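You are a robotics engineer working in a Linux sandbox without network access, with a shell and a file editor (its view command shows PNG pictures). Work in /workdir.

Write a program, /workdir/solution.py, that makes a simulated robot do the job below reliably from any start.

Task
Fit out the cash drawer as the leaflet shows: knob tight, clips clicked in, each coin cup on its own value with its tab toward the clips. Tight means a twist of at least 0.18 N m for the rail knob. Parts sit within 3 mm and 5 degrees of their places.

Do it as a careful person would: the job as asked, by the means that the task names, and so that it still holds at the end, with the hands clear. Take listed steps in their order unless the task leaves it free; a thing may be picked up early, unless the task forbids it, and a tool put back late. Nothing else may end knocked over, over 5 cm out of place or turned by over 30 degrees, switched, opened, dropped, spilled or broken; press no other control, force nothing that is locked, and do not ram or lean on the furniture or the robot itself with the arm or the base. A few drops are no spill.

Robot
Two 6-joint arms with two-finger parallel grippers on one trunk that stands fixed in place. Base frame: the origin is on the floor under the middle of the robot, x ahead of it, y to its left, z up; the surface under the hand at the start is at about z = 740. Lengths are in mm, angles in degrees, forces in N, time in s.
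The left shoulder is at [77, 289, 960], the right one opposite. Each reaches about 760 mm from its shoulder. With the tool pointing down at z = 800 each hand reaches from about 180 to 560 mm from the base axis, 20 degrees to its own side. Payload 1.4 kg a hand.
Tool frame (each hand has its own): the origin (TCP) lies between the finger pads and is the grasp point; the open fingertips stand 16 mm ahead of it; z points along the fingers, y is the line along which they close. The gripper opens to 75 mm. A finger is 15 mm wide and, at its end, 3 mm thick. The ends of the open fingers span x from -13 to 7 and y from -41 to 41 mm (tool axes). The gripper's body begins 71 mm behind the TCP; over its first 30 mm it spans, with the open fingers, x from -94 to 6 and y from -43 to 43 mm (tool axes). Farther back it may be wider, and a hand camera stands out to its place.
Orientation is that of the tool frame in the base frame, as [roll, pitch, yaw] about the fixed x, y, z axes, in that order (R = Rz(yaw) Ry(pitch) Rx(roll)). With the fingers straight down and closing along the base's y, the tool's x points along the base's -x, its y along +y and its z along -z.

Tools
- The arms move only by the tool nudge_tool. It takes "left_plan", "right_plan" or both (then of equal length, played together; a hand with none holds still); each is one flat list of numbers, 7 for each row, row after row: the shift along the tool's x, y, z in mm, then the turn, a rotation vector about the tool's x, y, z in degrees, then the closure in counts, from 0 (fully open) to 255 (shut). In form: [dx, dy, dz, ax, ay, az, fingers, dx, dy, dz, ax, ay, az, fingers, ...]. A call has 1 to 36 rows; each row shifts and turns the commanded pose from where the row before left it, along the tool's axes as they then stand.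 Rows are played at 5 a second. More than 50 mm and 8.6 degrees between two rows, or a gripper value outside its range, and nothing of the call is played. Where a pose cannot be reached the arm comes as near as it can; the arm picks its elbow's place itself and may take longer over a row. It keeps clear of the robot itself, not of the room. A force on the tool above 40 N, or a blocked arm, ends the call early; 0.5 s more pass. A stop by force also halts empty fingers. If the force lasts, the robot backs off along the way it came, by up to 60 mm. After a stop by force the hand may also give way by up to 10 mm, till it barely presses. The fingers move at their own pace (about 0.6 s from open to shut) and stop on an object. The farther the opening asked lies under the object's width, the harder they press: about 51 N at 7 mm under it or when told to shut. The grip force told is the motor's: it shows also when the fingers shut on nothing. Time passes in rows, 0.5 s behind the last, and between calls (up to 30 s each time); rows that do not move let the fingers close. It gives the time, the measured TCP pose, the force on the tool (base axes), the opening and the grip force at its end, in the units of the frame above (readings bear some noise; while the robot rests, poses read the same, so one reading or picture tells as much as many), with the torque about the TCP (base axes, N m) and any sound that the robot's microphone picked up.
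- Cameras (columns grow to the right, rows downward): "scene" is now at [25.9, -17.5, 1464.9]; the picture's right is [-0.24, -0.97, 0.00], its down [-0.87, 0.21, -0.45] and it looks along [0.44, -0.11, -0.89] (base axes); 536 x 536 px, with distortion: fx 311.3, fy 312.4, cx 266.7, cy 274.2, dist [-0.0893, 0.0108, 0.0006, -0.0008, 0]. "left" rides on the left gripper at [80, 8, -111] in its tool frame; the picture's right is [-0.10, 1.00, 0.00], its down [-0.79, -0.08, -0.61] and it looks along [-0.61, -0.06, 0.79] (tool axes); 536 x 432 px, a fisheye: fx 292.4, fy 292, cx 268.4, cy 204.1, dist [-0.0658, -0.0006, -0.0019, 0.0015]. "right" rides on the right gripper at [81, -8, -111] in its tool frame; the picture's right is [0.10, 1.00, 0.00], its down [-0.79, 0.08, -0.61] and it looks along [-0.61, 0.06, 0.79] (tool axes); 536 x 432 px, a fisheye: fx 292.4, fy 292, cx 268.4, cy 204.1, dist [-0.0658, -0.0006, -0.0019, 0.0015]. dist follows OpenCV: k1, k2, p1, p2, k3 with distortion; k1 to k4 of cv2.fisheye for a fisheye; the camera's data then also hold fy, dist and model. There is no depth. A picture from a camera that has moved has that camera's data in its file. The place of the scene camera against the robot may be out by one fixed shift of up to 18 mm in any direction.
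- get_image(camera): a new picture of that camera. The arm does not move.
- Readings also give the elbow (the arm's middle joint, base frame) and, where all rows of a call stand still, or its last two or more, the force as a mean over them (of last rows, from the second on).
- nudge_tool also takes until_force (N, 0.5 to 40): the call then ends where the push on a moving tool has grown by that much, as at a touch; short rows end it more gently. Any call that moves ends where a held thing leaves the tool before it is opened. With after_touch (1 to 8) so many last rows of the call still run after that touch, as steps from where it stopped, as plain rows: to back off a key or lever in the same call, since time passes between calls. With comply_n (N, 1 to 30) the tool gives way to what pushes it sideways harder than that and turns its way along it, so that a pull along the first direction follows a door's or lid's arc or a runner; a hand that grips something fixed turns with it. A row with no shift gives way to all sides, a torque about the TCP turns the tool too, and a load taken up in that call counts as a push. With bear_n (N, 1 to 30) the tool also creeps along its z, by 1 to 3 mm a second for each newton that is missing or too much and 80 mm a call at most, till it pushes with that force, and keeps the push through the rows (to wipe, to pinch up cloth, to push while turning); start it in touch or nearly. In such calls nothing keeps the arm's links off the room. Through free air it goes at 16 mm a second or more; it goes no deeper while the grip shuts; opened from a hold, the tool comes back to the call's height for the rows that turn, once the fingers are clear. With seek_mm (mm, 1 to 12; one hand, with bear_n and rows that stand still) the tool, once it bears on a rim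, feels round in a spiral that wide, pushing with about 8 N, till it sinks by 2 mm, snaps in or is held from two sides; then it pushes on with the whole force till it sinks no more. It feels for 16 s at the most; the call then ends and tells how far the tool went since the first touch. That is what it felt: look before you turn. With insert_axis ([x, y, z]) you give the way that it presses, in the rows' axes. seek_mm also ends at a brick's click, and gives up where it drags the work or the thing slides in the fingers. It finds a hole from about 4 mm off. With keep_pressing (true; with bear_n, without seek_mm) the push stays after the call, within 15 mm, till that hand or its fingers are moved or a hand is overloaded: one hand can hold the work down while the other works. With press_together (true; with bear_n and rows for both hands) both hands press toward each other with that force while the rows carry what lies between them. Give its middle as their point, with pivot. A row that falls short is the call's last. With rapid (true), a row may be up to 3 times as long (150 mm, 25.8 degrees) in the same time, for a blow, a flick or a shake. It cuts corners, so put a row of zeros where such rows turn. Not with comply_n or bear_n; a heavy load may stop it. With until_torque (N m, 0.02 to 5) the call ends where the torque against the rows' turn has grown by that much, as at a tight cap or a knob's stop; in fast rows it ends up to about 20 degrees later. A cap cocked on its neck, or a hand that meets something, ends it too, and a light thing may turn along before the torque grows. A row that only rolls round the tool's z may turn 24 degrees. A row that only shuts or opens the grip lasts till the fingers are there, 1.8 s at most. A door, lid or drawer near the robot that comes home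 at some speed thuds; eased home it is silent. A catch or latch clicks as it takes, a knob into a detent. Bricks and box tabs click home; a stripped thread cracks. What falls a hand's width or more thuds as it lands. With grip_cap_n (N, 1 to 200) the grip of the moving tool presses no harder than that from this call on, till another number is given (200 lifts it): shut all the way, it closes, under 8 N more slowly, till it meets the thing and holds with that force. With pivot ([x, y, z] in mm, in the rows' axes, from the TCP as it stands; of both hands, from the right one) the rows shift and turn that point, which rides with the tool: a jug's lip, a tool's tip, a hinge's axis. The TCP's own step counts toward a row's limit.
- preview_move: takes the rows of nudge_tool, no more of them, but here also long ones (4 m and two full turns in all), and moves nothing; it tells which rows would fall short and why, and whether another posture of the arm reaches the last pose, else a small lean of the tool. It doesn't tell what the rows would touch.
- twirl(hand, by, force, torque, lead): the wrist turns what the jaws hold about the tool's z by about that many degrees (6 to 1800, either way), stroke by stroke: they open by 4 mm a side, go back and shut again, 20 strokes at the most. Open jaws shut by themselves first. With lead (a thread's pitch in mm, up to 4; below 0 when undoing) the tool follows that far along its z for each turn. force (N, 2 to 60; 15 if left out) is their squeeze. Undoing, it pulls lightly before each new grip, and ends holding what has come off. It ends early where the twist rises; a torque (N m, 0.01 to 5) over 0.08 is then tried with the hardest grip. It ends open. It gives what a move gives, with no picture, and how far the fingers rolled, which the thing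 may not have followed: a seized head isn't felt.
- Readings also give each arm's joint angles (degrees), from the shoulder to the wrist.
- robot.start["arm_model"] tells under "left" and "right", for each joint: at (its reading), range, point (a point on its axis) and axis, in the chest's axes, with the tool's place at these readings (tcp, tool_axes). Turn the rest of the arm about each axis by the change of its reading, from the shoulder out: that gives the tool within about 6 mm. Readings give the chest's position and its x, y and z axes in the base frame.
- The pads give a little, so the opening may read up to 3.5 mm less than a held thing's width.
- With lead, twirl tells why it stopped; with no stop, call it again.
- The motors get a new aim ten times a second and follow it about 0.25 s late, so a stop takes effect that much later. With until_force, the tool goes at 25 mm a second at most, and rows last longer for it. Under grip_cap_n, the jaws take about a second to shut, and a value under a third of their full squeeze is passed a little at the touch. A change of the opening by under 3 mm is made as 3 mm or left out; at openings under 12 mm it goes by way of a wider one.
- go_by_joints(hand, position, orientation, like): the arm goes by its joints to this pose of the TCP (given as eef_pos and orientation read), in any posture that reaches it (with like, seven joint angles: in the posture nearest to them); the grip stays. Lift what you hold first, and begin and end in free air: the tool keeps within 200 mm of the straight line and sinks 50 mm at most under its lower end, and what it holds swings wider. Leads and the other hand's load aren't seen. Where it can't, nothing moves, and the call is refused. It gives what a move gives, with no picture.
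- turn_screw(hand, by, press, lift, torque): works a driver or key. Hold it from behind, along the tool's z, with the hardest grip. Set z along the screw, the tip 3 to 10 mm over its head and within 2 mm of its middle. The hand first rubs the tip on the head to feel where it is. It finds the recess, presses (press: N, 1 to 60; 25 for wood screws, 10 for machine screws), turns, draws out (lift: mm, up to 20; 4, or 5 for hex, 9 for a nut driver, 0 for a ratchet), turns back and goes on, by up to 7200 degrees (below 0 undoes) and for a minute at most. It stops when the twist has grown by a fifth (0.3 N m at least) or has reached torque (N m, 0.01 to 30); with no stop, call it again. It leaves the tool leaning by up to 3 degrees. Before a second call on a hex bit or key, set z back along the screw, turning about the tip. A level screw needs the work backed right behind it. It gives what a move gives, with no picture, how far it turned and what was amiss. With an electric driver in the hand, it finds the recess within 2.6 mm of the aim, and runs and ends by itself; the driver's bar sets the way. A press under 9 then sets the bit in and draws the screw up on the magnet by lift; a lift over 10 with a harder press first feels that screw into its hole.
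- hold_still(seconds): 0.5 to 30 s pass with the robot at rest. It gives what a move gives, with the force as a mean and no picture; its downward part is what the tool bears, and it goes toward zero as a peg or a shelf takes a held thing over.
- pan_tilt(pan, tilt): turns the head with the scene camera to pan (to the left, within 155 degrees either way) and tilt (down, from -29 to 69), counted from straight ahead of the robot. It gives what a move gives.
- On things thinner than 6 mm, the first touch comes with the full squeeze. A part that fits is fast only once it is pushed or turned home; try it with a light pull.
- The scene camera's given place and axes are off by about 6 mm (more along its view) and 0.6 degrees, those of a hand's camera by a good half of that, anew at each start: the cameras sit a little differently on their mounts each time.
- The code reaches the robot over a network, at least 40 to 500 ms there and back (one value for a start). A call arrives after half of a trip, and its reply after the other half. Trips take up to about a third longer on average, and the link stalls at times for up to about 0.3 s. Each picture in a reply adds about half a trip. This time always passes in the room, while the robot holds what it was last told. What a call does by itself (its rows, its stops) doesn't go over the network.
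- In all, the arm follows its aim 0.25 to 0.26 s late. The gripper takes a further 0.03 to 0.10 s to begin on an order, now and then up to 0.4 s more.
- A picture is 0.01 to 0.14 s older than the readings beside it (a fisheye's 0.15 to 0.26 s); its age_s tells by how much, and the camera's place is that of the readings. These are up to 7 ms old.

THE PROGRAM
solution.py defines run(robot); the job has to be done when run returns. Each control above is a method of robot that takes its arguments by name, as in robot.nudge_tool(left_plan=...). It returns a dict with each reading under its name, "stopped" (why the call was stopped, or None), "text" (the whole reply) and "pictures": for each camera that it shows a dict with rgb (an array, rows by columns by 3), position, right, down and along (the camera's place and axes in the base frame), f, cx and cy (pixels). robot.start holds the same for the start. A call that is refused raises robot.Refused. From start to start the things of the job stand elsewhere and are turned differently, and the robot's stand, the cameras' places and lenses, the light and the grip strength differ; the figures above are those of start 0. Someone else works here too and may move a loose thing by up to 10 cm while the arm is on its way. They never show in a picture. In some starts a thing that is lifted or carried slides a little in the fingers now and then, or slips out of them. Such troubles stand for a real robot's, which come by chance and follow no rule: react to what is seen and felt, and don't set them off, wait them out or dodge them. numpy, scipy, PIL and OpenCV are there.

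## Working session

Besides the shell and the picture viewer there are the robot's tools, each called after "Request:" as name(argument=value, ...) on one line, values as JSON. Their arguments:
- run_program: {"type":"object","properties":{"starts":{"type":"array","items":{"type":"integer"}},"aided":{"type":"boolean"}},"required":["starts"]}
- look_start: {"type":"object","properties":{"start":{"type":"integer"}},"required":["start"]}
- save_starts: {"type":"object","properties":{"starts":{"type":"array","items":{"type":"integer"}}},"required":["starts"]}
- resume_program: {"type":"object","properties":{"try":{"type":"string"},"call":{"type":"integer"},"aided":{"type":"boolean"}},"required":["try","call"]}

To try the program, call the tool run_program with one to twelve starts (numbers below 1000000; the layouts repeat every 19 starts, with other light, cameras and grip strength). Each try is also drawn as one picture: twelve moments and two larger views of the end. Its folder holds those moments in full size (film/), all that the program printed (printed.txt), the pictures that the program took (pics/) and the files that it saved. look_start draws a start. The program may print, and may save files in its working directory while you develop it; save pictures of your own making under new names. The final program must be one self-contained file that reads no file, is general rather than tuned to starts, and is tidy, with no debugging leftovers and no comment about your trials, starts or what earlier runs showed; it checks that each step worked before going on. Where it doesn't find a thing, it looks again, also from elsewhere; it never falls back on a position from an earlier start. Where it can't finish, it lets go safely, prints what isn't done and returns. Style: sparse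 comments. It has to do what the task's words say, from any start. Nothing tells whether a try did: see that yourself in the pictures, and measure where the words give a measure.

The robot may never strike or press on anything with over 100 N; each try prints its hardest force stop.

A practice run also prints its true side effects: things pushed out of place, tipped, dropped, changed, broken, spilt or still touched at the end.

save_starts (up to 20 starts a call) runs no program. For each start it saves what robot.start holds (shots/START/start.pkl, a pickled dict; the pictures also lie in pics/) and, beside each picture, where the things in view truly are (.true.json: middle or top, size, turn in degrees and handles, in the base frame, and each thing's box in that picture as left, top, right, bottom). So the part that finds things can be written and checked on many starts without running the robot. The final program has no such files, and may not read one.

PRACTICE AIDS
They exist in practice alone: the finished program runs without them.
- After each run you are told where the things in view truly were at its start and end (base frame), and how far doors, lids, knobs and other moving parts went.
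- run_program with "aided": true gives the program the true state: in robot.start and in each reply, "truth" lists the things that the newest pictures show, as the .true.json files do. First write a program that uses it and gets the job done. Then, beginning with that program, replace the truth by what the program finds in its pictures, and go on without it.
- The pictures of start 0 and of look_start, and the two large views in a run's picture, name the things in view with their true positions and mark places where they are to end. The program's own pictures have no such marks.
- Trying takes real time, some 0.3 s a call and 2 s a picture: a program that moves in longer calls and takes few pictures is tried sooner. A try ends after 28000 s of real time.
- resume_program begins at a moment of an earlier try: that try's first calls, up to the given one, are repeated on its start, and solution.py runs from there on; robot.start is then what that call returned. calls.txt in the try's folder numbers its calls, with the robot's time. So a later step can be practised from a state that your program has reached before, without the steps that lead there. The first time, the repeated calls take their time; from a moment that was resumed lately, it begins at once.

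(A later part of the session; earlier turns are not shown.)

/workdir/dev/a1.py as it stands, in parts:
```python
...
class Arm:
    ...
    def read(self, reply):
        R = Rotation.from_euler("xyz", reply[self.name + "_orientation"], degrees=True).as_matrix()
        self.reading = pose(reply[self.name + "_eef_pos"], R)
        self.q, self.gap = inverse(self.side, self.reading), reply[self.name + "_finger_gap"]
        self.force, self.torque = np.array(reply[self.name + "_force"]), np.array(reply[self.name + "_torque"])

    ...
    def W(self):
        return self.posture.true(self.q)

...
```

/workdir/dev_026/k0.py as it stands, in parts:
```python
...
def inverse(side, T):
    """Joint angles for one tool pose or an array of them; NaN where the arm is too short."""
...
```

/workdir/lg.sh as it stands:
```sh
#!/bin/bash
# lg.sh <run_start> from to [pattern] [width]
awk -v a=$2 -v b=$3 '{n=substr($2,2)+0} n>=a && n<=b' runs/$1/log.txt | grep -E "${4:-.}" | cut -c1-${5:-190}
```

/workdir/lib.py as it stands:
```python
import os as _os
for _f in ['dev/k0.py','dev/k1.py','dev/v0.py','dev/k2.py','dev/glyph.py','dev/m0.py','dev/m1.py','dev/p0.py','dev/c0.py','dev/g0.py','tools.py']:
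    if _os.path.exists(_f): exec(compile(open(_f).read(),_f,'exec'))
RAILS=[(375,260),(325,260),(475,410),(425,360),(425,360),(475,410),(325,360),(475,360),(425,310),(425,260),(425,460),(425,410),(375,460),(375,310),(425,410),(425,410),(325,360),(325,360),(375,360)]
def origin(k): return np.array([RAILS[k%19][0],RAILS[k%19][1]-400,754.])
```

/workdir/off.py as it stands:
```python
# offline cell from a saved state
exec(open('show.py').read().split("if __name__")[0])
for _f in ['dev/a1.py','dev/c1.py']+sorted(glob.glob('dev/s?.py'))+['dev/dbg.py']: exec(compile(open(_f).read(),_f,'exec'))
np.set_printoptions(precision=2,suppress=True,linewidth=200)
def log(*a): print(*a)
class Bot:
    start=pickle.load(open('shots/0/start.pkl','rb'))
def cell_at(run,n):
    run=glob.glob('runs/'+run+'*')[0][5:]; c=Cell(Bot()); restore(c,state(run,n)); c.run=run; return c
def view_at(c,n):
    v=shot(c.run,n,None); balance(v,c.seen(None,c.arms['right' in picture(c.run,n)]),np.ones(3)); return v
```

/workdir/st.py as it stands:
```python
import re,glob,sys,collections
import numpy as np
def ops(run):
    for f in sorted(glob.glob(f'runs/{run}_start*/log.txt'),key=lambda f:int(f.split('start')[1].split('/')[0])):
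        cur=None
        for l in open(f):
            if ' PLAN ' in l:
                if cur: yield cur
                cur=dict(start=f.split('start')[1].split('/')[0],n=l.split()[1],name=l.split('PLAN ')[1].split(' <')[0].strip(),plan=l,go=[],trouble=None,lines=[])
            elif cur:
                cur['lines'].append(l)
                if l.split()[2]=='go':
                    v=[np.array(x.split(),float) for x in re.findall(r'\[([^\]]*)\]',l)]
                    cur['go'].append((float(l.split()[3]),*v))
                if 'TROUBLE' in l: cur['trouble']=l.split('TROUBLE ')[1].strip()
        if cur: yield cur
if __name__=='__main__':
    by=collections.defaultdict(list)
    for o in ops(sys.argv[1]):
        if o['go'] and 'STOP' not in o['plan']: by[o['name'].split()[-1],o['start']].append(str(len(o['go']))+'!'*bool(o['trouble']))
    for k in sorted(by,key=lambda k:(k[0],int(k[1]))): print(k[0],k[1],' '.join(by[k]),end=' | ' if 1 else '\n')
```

```bash
cd /workdir && ./lg.sh 029_start26 48 100 "PLAN|go|TROUBLE|STOP" 130 | sed 's/ gap.*//' ; ./lg.sh 029_start27 50 70 "PLAN|go|TROUBLE|STOP" 130 | sed 's/ gap.*//'; python st.py 029 | tr '|' '\n' | grep -E "divider|rail|knob|clip" | tr '\n' '|'
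```

```text
94 #51 go 50.0 [-6.5  0.   2.5  0. ] is [-8.4  0.9 49. ] F [ 0.6 -0.4  0.1] M [0.1 0.3 0.8]
96 #53 go 43.0 [-6.5  0.   2.5  0. ] is [-7.3 -1.  44.2] F [-0.7  0.8  1.3] M [-0.5  0.7  0.3]
97 #54 go 32.7 [-6.5  0.   2.5  0. ] is [-7.   0.4 34.2] F [-0.7  0.4  2.2] M [-0.1  0.9  0.4]
99 #55 go 32.0 [ 4.  -0.4  2.5  0. ] is [-3.7 -1.3 26. ] F [-8.8 -1.9  1.3] M [ 0.3 -1.4 -0.5]
100 #56 go 32.0 [4.  2.1 2.5 0. ] is [-4.  -0.1 25.7] F [-5.4 -3.   2.3] M [0.1 0.3 0. ]
101 #57 go 32.0 [ 4.  -2.9  2.5  0. ] is [-3.9 -2.8 24.4] F [0.7 2.8 0.3] M [-0.6  0.5 -0.3]
103 #58 go 32.0 [4.  4.6 2.5 0. ] is [-4.8  1.6 24.7] F [-5.8 -4.4  0.5] M [0.4 0.9 0.2]
105 #59 go 32.0 [ 4.  -5.4  2.5  0. ] is [-3.6 -2.5 24.3] F [-0.6  2.7 -2.1] M [ 0.2 -0.3 -0.4]
106 #60 go 32.0 [ 4.  -0.4  2.5  0. ] is [-4.1 -1.2 24.5] F [-6.8 -3.5  1.1] M [ 0.7 -0.6 -0.1]
106 #60 TROUBLE divider it does not find the rear slot
106 #60 PLAN divider <right c0.00 tilt35 tip[-22.4   0.1  16.3] y[-0.  1.  0.]
110 #65 go 50.0 [-6.5  0.   2.5  0. ] is [-7.9  1.8 51.6] F [0.5 0.2 2. ] M [0.5 0.9 0.5]
111 #67 go 43.0 [-6.5  0.   2.5  0. ] is [-7.2  0.4 41.8] F [ 0.3 -0.5  1.5] M [-0.2  1.   0.8]
113 #68 go 32.7 [-6.5  0.   2.5  0. ] is [-5.5 -1.5 32.2] F [-0.1  0.5  2.2] M [-0.5  0.6  0.1]
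115 #69 go 32.0 [2.5 1.5 2.5 0. ] is [-3.6 -1.6 26.3] F [-8.  -1.8  1.8] M [ 0.3 -1.3 -0.3]
116 #70 go 32.0 [2.5 4.  2.5 0. ] is [-4.  -0.1 25.5] F [-7.  -3.7  1. ] M [ 0.4 -0.8 -0.1]
117 #71 go 32.0 [ 2.5 -1.   2.5  0. ] is [-3.6 -1.9 25.3] F [1.6 2.9 1.6] M [-0.4  0.9 -0.4]
119 #72 go 32.0 [2.5 6.5 2.5 0. ] is [-4.5  2.5 25.7] F [-7.2 -3.7  1.2] M [0.3 0.  0. ]
121 #73 go 32.0 [ 2.5 -3.5  2.5  0. ] is [-3.7 -1.4 25.3] F [1.  4.3 1.3] M [-0.2  0.8 -0.1]
122 #74 go 32.0 [2.5 1.5 2.5 0. ] is [-3.9  0.4 25.1] F [-6.  -2.6  0.7] M [ 0.9 -0.3  0.4]
122 #74 TROUBLE divider it does not find the rear slot
122 #74 PLAN divider <right c0.00 tilt35 tip[-22.4   0.1  16.2] y[-0.  1.  0.]
126 #79 go 50.0 [-6.5  0.   2.5  0. ] is [-6.6  1.8 50.5] F [0.8 0.1 1.6] M [0.1 0.7 0.6]
127 #81 go 43.0 [-6.5  0.   2.5  0. ] is [-7.3  1.1 41.1] F [-0.7 -0.1  2.4] M [0.1 0.5 0.6]
128 #82 go 32.7 [-6.5  0.   2.5  0. ] is [-7.2 -2.4 34.2] F [-0.1  0.2  0.8] M [-0.2  0.6  0. ]
130 #83 go 32.0 [4.2 2.4 2.5 0. ] is [-3.8 -1.1 26.7] F [-7.6 -2.3  1.8] M [-0.1 -1.1 -0.5]
131 #84 go 32.0 [4.2 4.9 2.5 0. ] is [-3.8  0.2 26.6] F [-5.8 -3.4 -0.2] M [ 0.1  0.2 -0.2]
133 #85 go 32.0 [ 4.2 -0.1  2.5  0. ] is [-3.7 -2.1 25.6] F [ 3.4  3.7 -1.3] M [-0.4  0.4 -0.1]
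134 #86 go 32.0 [4.2 7.4 2.5 0. ] is [-4.5  2.5 26.7] F [-6.2 -2.8  1.1] M [ 0.5 -0.2  0.2]
136 #87 go 32.0 [ 4.2 -2.6  2.5  0. ] is [-0.5 -3.5 27.3] F [ 2.9  2.1 -1.9] M [0.3 1.2 0.2]
138 #88 go 27.6 [ 4.2 -3.5  2.5  0. ] is [ 1.9 -3.4 31.5] F [-1.   1.5 11.8] M [ 1.3  2.6 -0.3]
139 #89 go 27.6 [ 4.2 -2.6  2.5 -0.8] is [ 2.1 -2.2 27.2] F [-3.9 -1.7  3.4] M [0.2 0.5 0.2]
140 #90 go 19.0 [ 2.2 -2.6  0.  -0.8] is [ 1.7 -1.5 17.7] F [ 5.6  1.8 -1.2] M [0.3 1.1 1. ]
141 #91 go 8.0 [ 2.2 -2.6  0.  -0.8] is [ 2.3 -1.4  9.7] F [0.3 0.9 1.9] M [0.5 0.8 0.6]
142 #92 go -3.0 [ 2.2 -2.6  0.  -0.8] is [ 2.7 -1.9 -1.7] F [ 0.3 -0.2  3.7] M [-0.1  0.4  0.7]
144 #95 PLAN divider <left c0.40 tilt30 tip[ 1.5 -0.  16.9] y[-0.  1.  0.]
123 #50 go 32.7 [-6.5  0.   2.5  0. ] is [-6.8  0.6 33.2] F [ 0.8 -0.6  2.1] M [-0.3  0.2 -0.3]
125 #51 go 32.0 [ 3.8 -0.6  2.5  0. ] is [-4.  -1.1 29.5] F [-8. -1.  0.] M [ 0.  -0.1 -0.8]
126 #52 go 32.0 [3.8 1.9 2.5 0. ] is [-4.4  0.6 29.1] F [-4.5 -1.6  0. ] M [ 0.4 -0.1 -0.3]
128 #53 go 32.0 [ 3.8 -3.1  2.5  0. ] is [-3.9 -2.3 28. ] F [ 5.7  2.9 -1.3] M [ 0.3  0.6 -0.2]
129 #54 go 32.0 [3.8 4.4 2.5 0. ] is [-4.8  3.4 29.3] F [-6.6 -2.9  0.7] M [0.1 0.2 0. ]
132 #55 go 32.0 [ 3.8 -5.6  2.5  0. ] is [ 1.9 -3.2 28.7] F [ 5.6  2.9 -0.4] M [-0.2  0.9 -0.2]
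133 #56 go 27.6 [ 3.8 -3.2  2.5  0. ] is [ 1.  -2.6 32.1] F [ 1.4  0.5 10.4] M [-0.8  5.8  0. ]
134 #57 go 27.6 [ 3.8 -2.5  2.5 -0.7] is [ 0.9 -2.2 31.6] F [ 5.5  1.  11.6] M [-0.2  7.5  0.4]
136 #58 go 27.6 [ 3.8 -1.8  2.5 -1.3] is [ 1.1 -1.3 31.5] F [-1.1 -1.4  9. ] M [-0.3  4.6  0.5]
138 #59 go 27.6 [ 3.8 -1.3  2.5 -1.8] is [ 1.4  0.6 31.8] F [5.6 2.2 8.9] M [-0.1  6.5  0. ]
139 #60 go 27.6 [ 3.8 -1.6  2.5 -1.5] is [ 1.6 -0.4 31.2] F [ 4.6  1.6 10. ] M [-0.6  6.7  0. ]
140 #61 go 27.6 [ 3.8 -0.7  2.5 -2.3] is [ 1.4  1.8 31.3] F [2.  0.9 7.7] M [-0.1  4.2  0.5]
142 #62 go 27.6 [ 3.8 -1.1  2.5 -2. ] is [ 1.7  0.7 31.3] F [4.  1.7 9.2] M [-0.5  6.1 -0.2]
144 #63 go 27.6 [ 3.8 -1.9  2.5 -1.3] is [ 1.6 -0.  31.4] F [5.  2.  8.5] M [-0.1  6.3 -0.3]
144 #64 go 35.6 [ 3.8 -1.9  2.5 -1.3] is [ 2.1  0.1 33.7] F [-1.  -0.2 -3.3] M [ 0.8 -0.4 -0.2]
147 #66 go 27.6 [ 3.8 -0.3  2.5 -2.7] is [ 1.9  1.7 31.1] F [5.6 1.7 9.5] M [0.  7.1 0.2]
148 #67 go 27.6 [ 3.8  0.1  2.5 -3.1] is [ 2.2  2.6 31.3] F [ 1.9 -0.1  6.3] M [-0.1  4.1  0.5]
150 #68 go 27.6 [ 3.8 -1.7  2.5 -1.5] is [ 1.9  0.6 30.9] F [5.  1.1 8.9] M [-0.4  5.6 -0.5]
151 #69 go 27.6 [ 3.8 -2.2  2.5 -1. ] is [ 2.2 -1.2 31. ] F [0.9 1.8 7.1] M [-0.2  3.5  0. ]
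151 #69 TROUBLE divider it does not go in
151 #69 PLAN divider <right c0.00 tilt12 tip[ 1.1  0.1 16.9] y[-0.  1.  0.]Traceback (most recent call last):
  File "/workdir/st.py", line 19, in <module>
    for o in ops(sys.argv[1]):
             ~~~^^^^^^^^^^^^^
  File "/workdir/st.py", line 12, in ops
    if l.split()[2]=='go':
       ~~~~~~~~~^^^
IndexError: list index out of range
```

```bash
cd /workdir && ./lg.sh 029_start27 70 140 "PLAN|TROUBLE|STOP|closed|passed" 240 | cut -c1-240 | head -24; ./lg.sh 029_start29 130 230 "PLAN|TROUBLE|STOP|closed|SOUND|stroke|knob|go " 200 | head -60
```

```text
170 #87 PLAN divider <left c0.33 tilt23 tip[ 1.1  0.  16.7] y[-0.  1.  0.] gap20> -> <left c1.13 tilt22 tip[ 1.1  0.  16.7] y[0. 1. 0.] gap20> goal[39.6  0.   4.3] r[0. 0. 0.]
183 #93 closed 3.0 3.9
198 #101 TROUBLE divider out of reach
198 #101 PLAN divider <left c0.00 tilt20 tip[ 1.1 -0.1 14.8] y[ 0.  1. -0.] gap22> -> <left c1.41 tilt22 tip[ 1.1 -0.1 14.8] y[ 0.  1. -0.] gap22> goal[39.6  0.   4.3] r[0. 0. 0.]
202 #105 TROUBLE divider out of reach
202 #105 PLAN divider <left c0.00 tilt20 tip[ 1.8 -0.1 14.4] y[ 0.  1. -0.] gap22> -> <left c1.48 tilt22 tip[ 1.8 -0.1 14.4] y[ 0.  1. -0.] gap22> goal[39.6  0.   4.3] r[0. 0. 0.]
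208 #109 TROUBLE divider out of reach
208 #109 PLAN divider <left c0.00 tilt19 tip[ 1.2 -0.3 15.6] y[ 0.  1. -0.] gap22> -> <left c1.37 tilt23 tip[ 1.2 -0.3 15.6] y[ 0.  1. -0.] gap22> goal[39.6  0.   4.3] r[0. 0. 0.]
212 #113 TROUBLE divider out of reach
212 #113 PLAN divider <left c0.00 tilt19 tip[ 1.6 -0.3 15.6] y[ 0.  1. -0.] gap22> -> <left c1.31 tilt23 tip[ 1.6 -0.3 15.6] y[ 0.  1. -0.] gap22> goal[39.6  0.   4.3] r[0. 0. 0.]
221 #121 TROUBLE divider out of reach
221 #121 PLAN divider <left c0.00 tilt20 tip[ 4.5 -0.6 16.4] y[ 0.  1. -0.] gap22> -> <left c1.09 tilt23 tip[ 4.5 -0.6 16.4] y[ 0.  1. -0.] gap22> goal[39.6  0.   4.3] r[0. 0. 0.]
230 #129 TROUBLE divider out of reach
230 #129 PLAN divider <left c0.00 tilt20 tip[ 1.4 -0.3 15.4] y[ 0.  1. -0.] gap22> -> <left c1.11 tilt23 tip[ 1.4 -0.3 15.4] y[ 0.  1. -0.] gap22> goal[39.6  0.   4.3] r[0. 0. 0.]
234 #135 TROUBLE divider out of reach
234 #135 PLAN divider None
244 #139 PLAN divider <left c1.24 tilt38 tip[26.8 -0.  17.1] y[0. 1. 0.] gap20> -> <left c0.69 tilt38 tip[26.8  0.  17.1] y[0. 1. 0.] gap20> goal[39.6  0.   4.3] r[0. 0. 0.]
236 #132 PLAN knob <left c0.11 tilt15 tip[ 1.3  0.8 13.7] y[-0.5  0.9  0. ] gap42> -> <left c0.24 tilt15 tip[ 1.3  0.8 13.7] y[-0.5  0.9  0. ] gap42> goal[114.5   0.   53.3] r[  0.   0. -60.]
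241 #134 track knob <1.09 sup0.91 n85 col1.00 bl0.08 sh1.00 [-90.2 345.1   0. ] r[-0.1 -0.3  0.9]>
244 #137 closed 24.0 26.0
246 #138 SOUND heard: thud
246 #138 STOP left stopped in row 7 (left hand): the held thing left the tool; the commanded pose is now the measured one
246 #138 TROUBLE knob it slipped out
248 #140 track knob <-0.35 sup0.00 n65 col0.00 bl0.04 sh1.00 [ 15.9 289.2 116.5] r[ -0.1  -0.1 -16.7]>
248 #140 detect knob <-0.35 sup0.00 n65 col0.00 bl0.04 sh1.00 [ 15.9 289.2 116.5] r[ -0.1  -0.1 -16.7]> <0.63 sup0.65 n18 col1.00 bl0.04 sh0.37 [-30.9 330.7  25.8] r[180.   0.   0.]>
250 #142 track knob <0.74 sup0.67 n76 col0.99 bl0.09 sh1.00 [-35.2 328.8  36. ] r[-178.2    0.2  -13.9]>
250 #142 detect knob <0.74 sup0.67 n76 col0.99 bl0.09 sh1.00 [-35.2 328.8  36. ] r[-178.2    0.2  -13.9]> <1.06 sup0.89 n61 col0.99 bl0.09 sh1.00 [-33.1 329.    0.1] r[ 0.  -0.3 -1. ]>
250 #142 PLAN knob <left c0.13 tilt15 tip[ 1.3  0.8 13.7] y[-0.5  0.9  0. ] gap42> -> <left c0.19 tilt15 tip[ 1.3  0.8 13.7] y[-0.5  0.9  0. ] gap42> goal[114.5   0.   53.3] r[  0.   0. -60.]
253 #144 track knob <1.07 sup0.87 n86 col1.00 bl0.07 sh1.00 [-33.2 328.5   0.2] r[ 0.1 -0.3 -1. ]>
257 #147 closed 24.0 26.0
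262 #150 go 21.0 [0. 0. 0. 0.] is [-1.8  0.4 21.6] F [-6.4  2.9  0.2] M [0.7 0.6 0.6] gap 24.0
264 #152 go 14.0 [0. 0. 0. 0.] is [-1.2  0.9 10.7] F [ 0.9 -0.6 -0.4] M [0.8 0.2 0. ] gap 24.0
265 #153 go 4.7 [0. 0. 0. 0.] is [ 0.3 -0.2  9.2] F [-3.8  2.5  4.4] M [0.8 0.9 0.3] gap 24.0
267 #154 go 4.7 [-1.   0.6  0.   0. ] is [-0.8  0.   9.5] F [ 5.4 -3.   6.9] M [0.6 1.  0.1] gap 24.0
268 #155 go 4.7 [-0.2  1.6  0.   0. ] is [0.5 0.5 9.4] F [ 7.4 -3.4  8. ] M [1.2 1.6 0.1] gap 23.8
270 #156 go 4.7 [ 0.8 -0.4  0.   0. ] is [ 2.  -0.9  9.2] F [ 2.1 -1.4  6.1] M [1.  0.8 0.6] gap 23.8
271 #157 go 4.7 [-2.2  2.1  0.   0. ] is [-2.5  1.3  6.2] F [10.  -5.4  3.8] M [-0.1  2.3  0.3] gap 23.6
274 #160 sits knob <1.07 sup0.88 n87 col0.98 bl0.07 sh1.00 [113.9  -0.7  60.1] r[  0.    0.  -59.9]> <1.07 sup0.88 n87 col0.98 bl0.07 sh1.00 [113.8  -0.7  60.2] r[  0.    0.1 -59.8]> 0.961043711606309
278 #162 TROUBLE the arm fell short
280 #164 TROUBLE the arm fell short
282 #167 knob <0.92 sup0.69 n93 col0.98 bl0.09 sh1.00 [116.6  -1.9  54.9] r[0.5 0.6 0. ]>
290 #170 stroke 1 19 h 1.2 most 0.00 0.0 0.0
298 #173 stroke 2 19 h 0.8 most 0.00 0.07 0.0
307 #176 stroke 3 19 h 0.5 most 0.00 0.05 0.0
316 #179 stroke 4 19 h 0.5 most 0.00 0.06 0.0
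320 #181 knob <0.86 sup0.66 n85 col0.91 bl0.09 sh1.00 [114.4   0.2  58.9] r[ 0.1  0.2 -0. ]>
326 #183 stroke 5 19 h 5.2 most 0.00 0.03 0.0
335 #186 stroke 6 19 h 4.8 most 0.00 0.08 0.0
345 #189 stroke 7 19 h 4.4 most 0.00 0.01 0.0
354 #192 stroke 8 19 h 3.9 most 0.00 0.08 0.0
357 #194 knob <0.91 sup0.72 n79 col0.93 bl0.11 sh0.96 [114.5  -0.1  59.6] r[0.1 0.2 0. ]>
363 #196 stroke 9 19 h 5.8 most 0.00 0.05 0.0
372 #199 stroke 10 19 h 5.4 most 0.00 0.08 0.0
381 #202 stroke 11 19 h 5.0 most 0.00 0.02 0.0
390 #205 stroke 12 19 h 4.6 most 0.00 0.06 0.0
394 #207 knob <0.98 sup0.80 n78 col0.96 bl0.10 sh0.97 [114.4  -0.2  59.1] r[0.  0.2 0. ]>
399 #209 stroke 13 19 h 5.4 most 0.00 0.04 0.0
408 #212 stroke 14 19 h 5.0 most 0.00 0.03 0.0
417 #215 stroke 15 19 h 4.6 most 0.00 0.04 0.0
426 #218 stroke 16 19 h 4.2 most 0.00 0.03 0.0
429 #220 knob <0.95 sup0.77 n79 col0.95 bl0.10 sh0.97 [114.4  -0.2  59.4] r[0.1 0.2 0. ]>
431 #221 TROUBLE it does not run down its thread
436 #223 TROUBLE the arm fell short
438 #224 STOP left stopped in row 1 (left hand): the force on the tool passed its limit at 40 N (the readings are from after the stop); the commanded pose is now the measured one
438 #224 TROUBLE stopped in row 1 (left hand): the force on the tool passed its limit at 40 N (the readings are from after the stop); the commanded pose is now the measured one
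440 #226 STOP left stopped in row 1 (left hand): the force on the tool passed its limit at 40 N (the readings are from after the stop); the commanded pose is now the measured one
440 #226 TROUBLE stopped in row 1 (left hand): the force on the tool passed its limit at 40 N (the readings are from after the stop); the commanded pose is now the measured one
441 #227 STOP left stopped in row 1 (left hand): the force on the tool passed its limit at 40 N (the readings are from after the stop); the commanded pose is now the measured one
441 #227 TROUBLE stopped in row 1 (left hand): the force on the tool passed its limit at 40 N (the readings are from after the stop); the commanded pose is now the measured one
443 #229 TROUBLE the arm fell short
```

```bash
cd /workdir && cat > q1.py <<'E'
exec(open('off.py').read())
import sys
run=sys.argv[1]; a_i=int(sys.argv[2])
for n in map(int,sys.argv[3:]):
    c=cell_at(run,n); a=c.arms[a_i]
    print(n,'W',a.W[:3,3].round(1),'q',np.round(a.q),'aimq',np.round(inverse(a.side,a.aim)),'miss',(a.aim[:3,3]-a.reading[:3,3]).round(1),'F',a.force,'gap',a.gap)
E
python q1.py 029_start29 0 160 161 162 163 164 165 166 167 168 169 170 171 172 173 221 222 223 224 225 226; python show.py 029_start29 167 181 m=0 s=1.1 c=2
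```

```text
160 W [111.1   1.2 130.9] q [-28.  56.  40.  61.   0.  -3.] aimq [-28.  57.  40.  62.   0.  -3.] miss [-1.2  1.9 -0.9] F [-11.    5.9  -1.8] gap 41.5
161 W [122.2 -10.5 123.7] q [-31.  63.  28.  73.  23.  77.] aimq [-31.  63.  28.  73.  23.  77.] miss [0. 0. 0.] F [ 6.6 -4.1 -1.7] gap 41.5
162 W [127.1 -11.1 124.5] q [-31.  64.  27.  73.  23.  77.] aimq [-31.  63.  29.  77.  23.  77.] miss [-18.4  10.2  -4.5] F [ 3.8 -1.1 -4.6] gap 41.5
163 W [126.5 -10.9 123.5] q [-31.  64.  28.  73.  23.  77.] aimq [-31.  64.  28.  73.  23.  77.] miss [0. 0. 0.] F [ 4.1 -0.7 -2.6] gap 41.5
164 W [122.6 -10.7 124.8] q [-31.  63.  28.  74.  23.  78.] aimq [-31.  63.  29.  77.  23.  77.] miss [-13.9   9.9  -4.3] F [ 2.8  0.1 -5.3] gap 41.5
165 W [120.9  -9.8 123.9] q [-31.  63.  29.  74.  23.  78.] aimq [-31.  63.  29.  74.  23.  78.] miss [0. 0. 0.] F [ 4.2 -1.5 -5.5] gap 41.5
166 W [105.7   0.2 119.2] q [-31.  61.  33.  75.  23.  78.] aimq [-31.  63.  29.  77.  23.  77.] miss [ 3.  -1.2  3.6] F [ 4.1 -0.7 -5.4] gap 41.5
167 W [116.2  -0.6 122.8] q [-31.  61.  33.  76.  23.  78.] aimq [-31.  63.  29.  77.  23.  77.] miss [ 5.3 -3.   0.7] F [ 4.1 -0.7 -5.4] gap 41.5
168 W [59.8 27.8 91.9] q [-32.  54.  55.  73.  23.  77.] aimq [-32.  57.  50.  62.  23.  77.] miss [ 51.8 -32.   -2.2] F [ 6.6 -3.8  0.2] gap 41.5
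169 W [60.4 28.  93. ] q [-32.  53.  55.  73.  23.  77.] aimq [-32.  57.  50.  62.  23.  77.] miss [ 51.1 -32.2  -3.4] F [-5.5  4.8 -1.1] gap 0.0
170 W [64.4 34.8 90.9] q [-26.  54.  53.  73. -20. -79.] aimq [-26.  58.  48.  63. -21. -79.] miss [ 50.7 -32.6  -1.2] F [-10.2   3.8  -0.8] gap 0.0
171 W [60.4 27.9 91.8] q [-32.  53.  55.  73.  22.  77.] aimq [-32.  57.  50.  62.  23.  77.] miss [ 51.1 -32.1  -2.7] F [-2.   1.3  0.3] gap 40.0
172 W [60.3 28.  91.6] q [-32.  53.  55.  73.  23.  77.] aimq [-32.  57.  50.  62.  23.  77.] miss [ 51.3 -32.2  -2.5] F [ 1.8 -0.4  0.9] gap 0.0
173 W [63.  35.  89.7] q [-26.  54.  54.  73. -20. -79.] aimq [-26.  58.  49.  63. -21. -79.] miss [ 52.1 -32.8  -0.4] F [ 4.  -3.   0.6] gap 0.0
221 W [ 64.4  23.2 108. ] q [-32.  58.  43.  79.  23.  77.] aimq [-32.  59.  37.  86.  23.  77.] miss [-7.1  5.2 18.1] F [-5.7  6.  -5.3] gap 40.0
222 W [ 88.5   9.3 102.8] q [-32.  61.  37.  77.  23.  77.] aimq [-32.  61.  37.  77.  23.  77.] miss [0. 0. 0.] F [ 1.5 -0.4 -2.4] gap 40.0
223 W [137.8 -18.6 135.1] q [-32.  63.  26.  71.  23.  77.] aimq [-32.  63.  28.  78.  23.  77.] miss [-28.8  17.9 -16.9] F [-8.8  7.2 -4.7] gap 40.0
224 W [128.5 -11.4 100.9] q [-32.  65.  30.  70.  23.  77.] aimq [-32.  65.  30.  70.  23.  77.] miss [0. 0. 0.] F [ 9.1 -5.6  0.4] gap 40.0
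225 W [131.  -16.3 130.5] q [-32.  63.  27.  72.  23.  77.] aimq [-32.  63.  27.  72.  23.  77.] miss [0. 0. 0.] F [-7.7  8.2 -2.6] gap 40.0
226 W [133.  -16.2 121.1] q [-32.  64.  28.  71.  23.  77.] aimq [-32.  64.  28.  71.  23.  77.] miss [0. 0. 0.] F [ 8.6 -5.7 -0.4] gap 40.0
```

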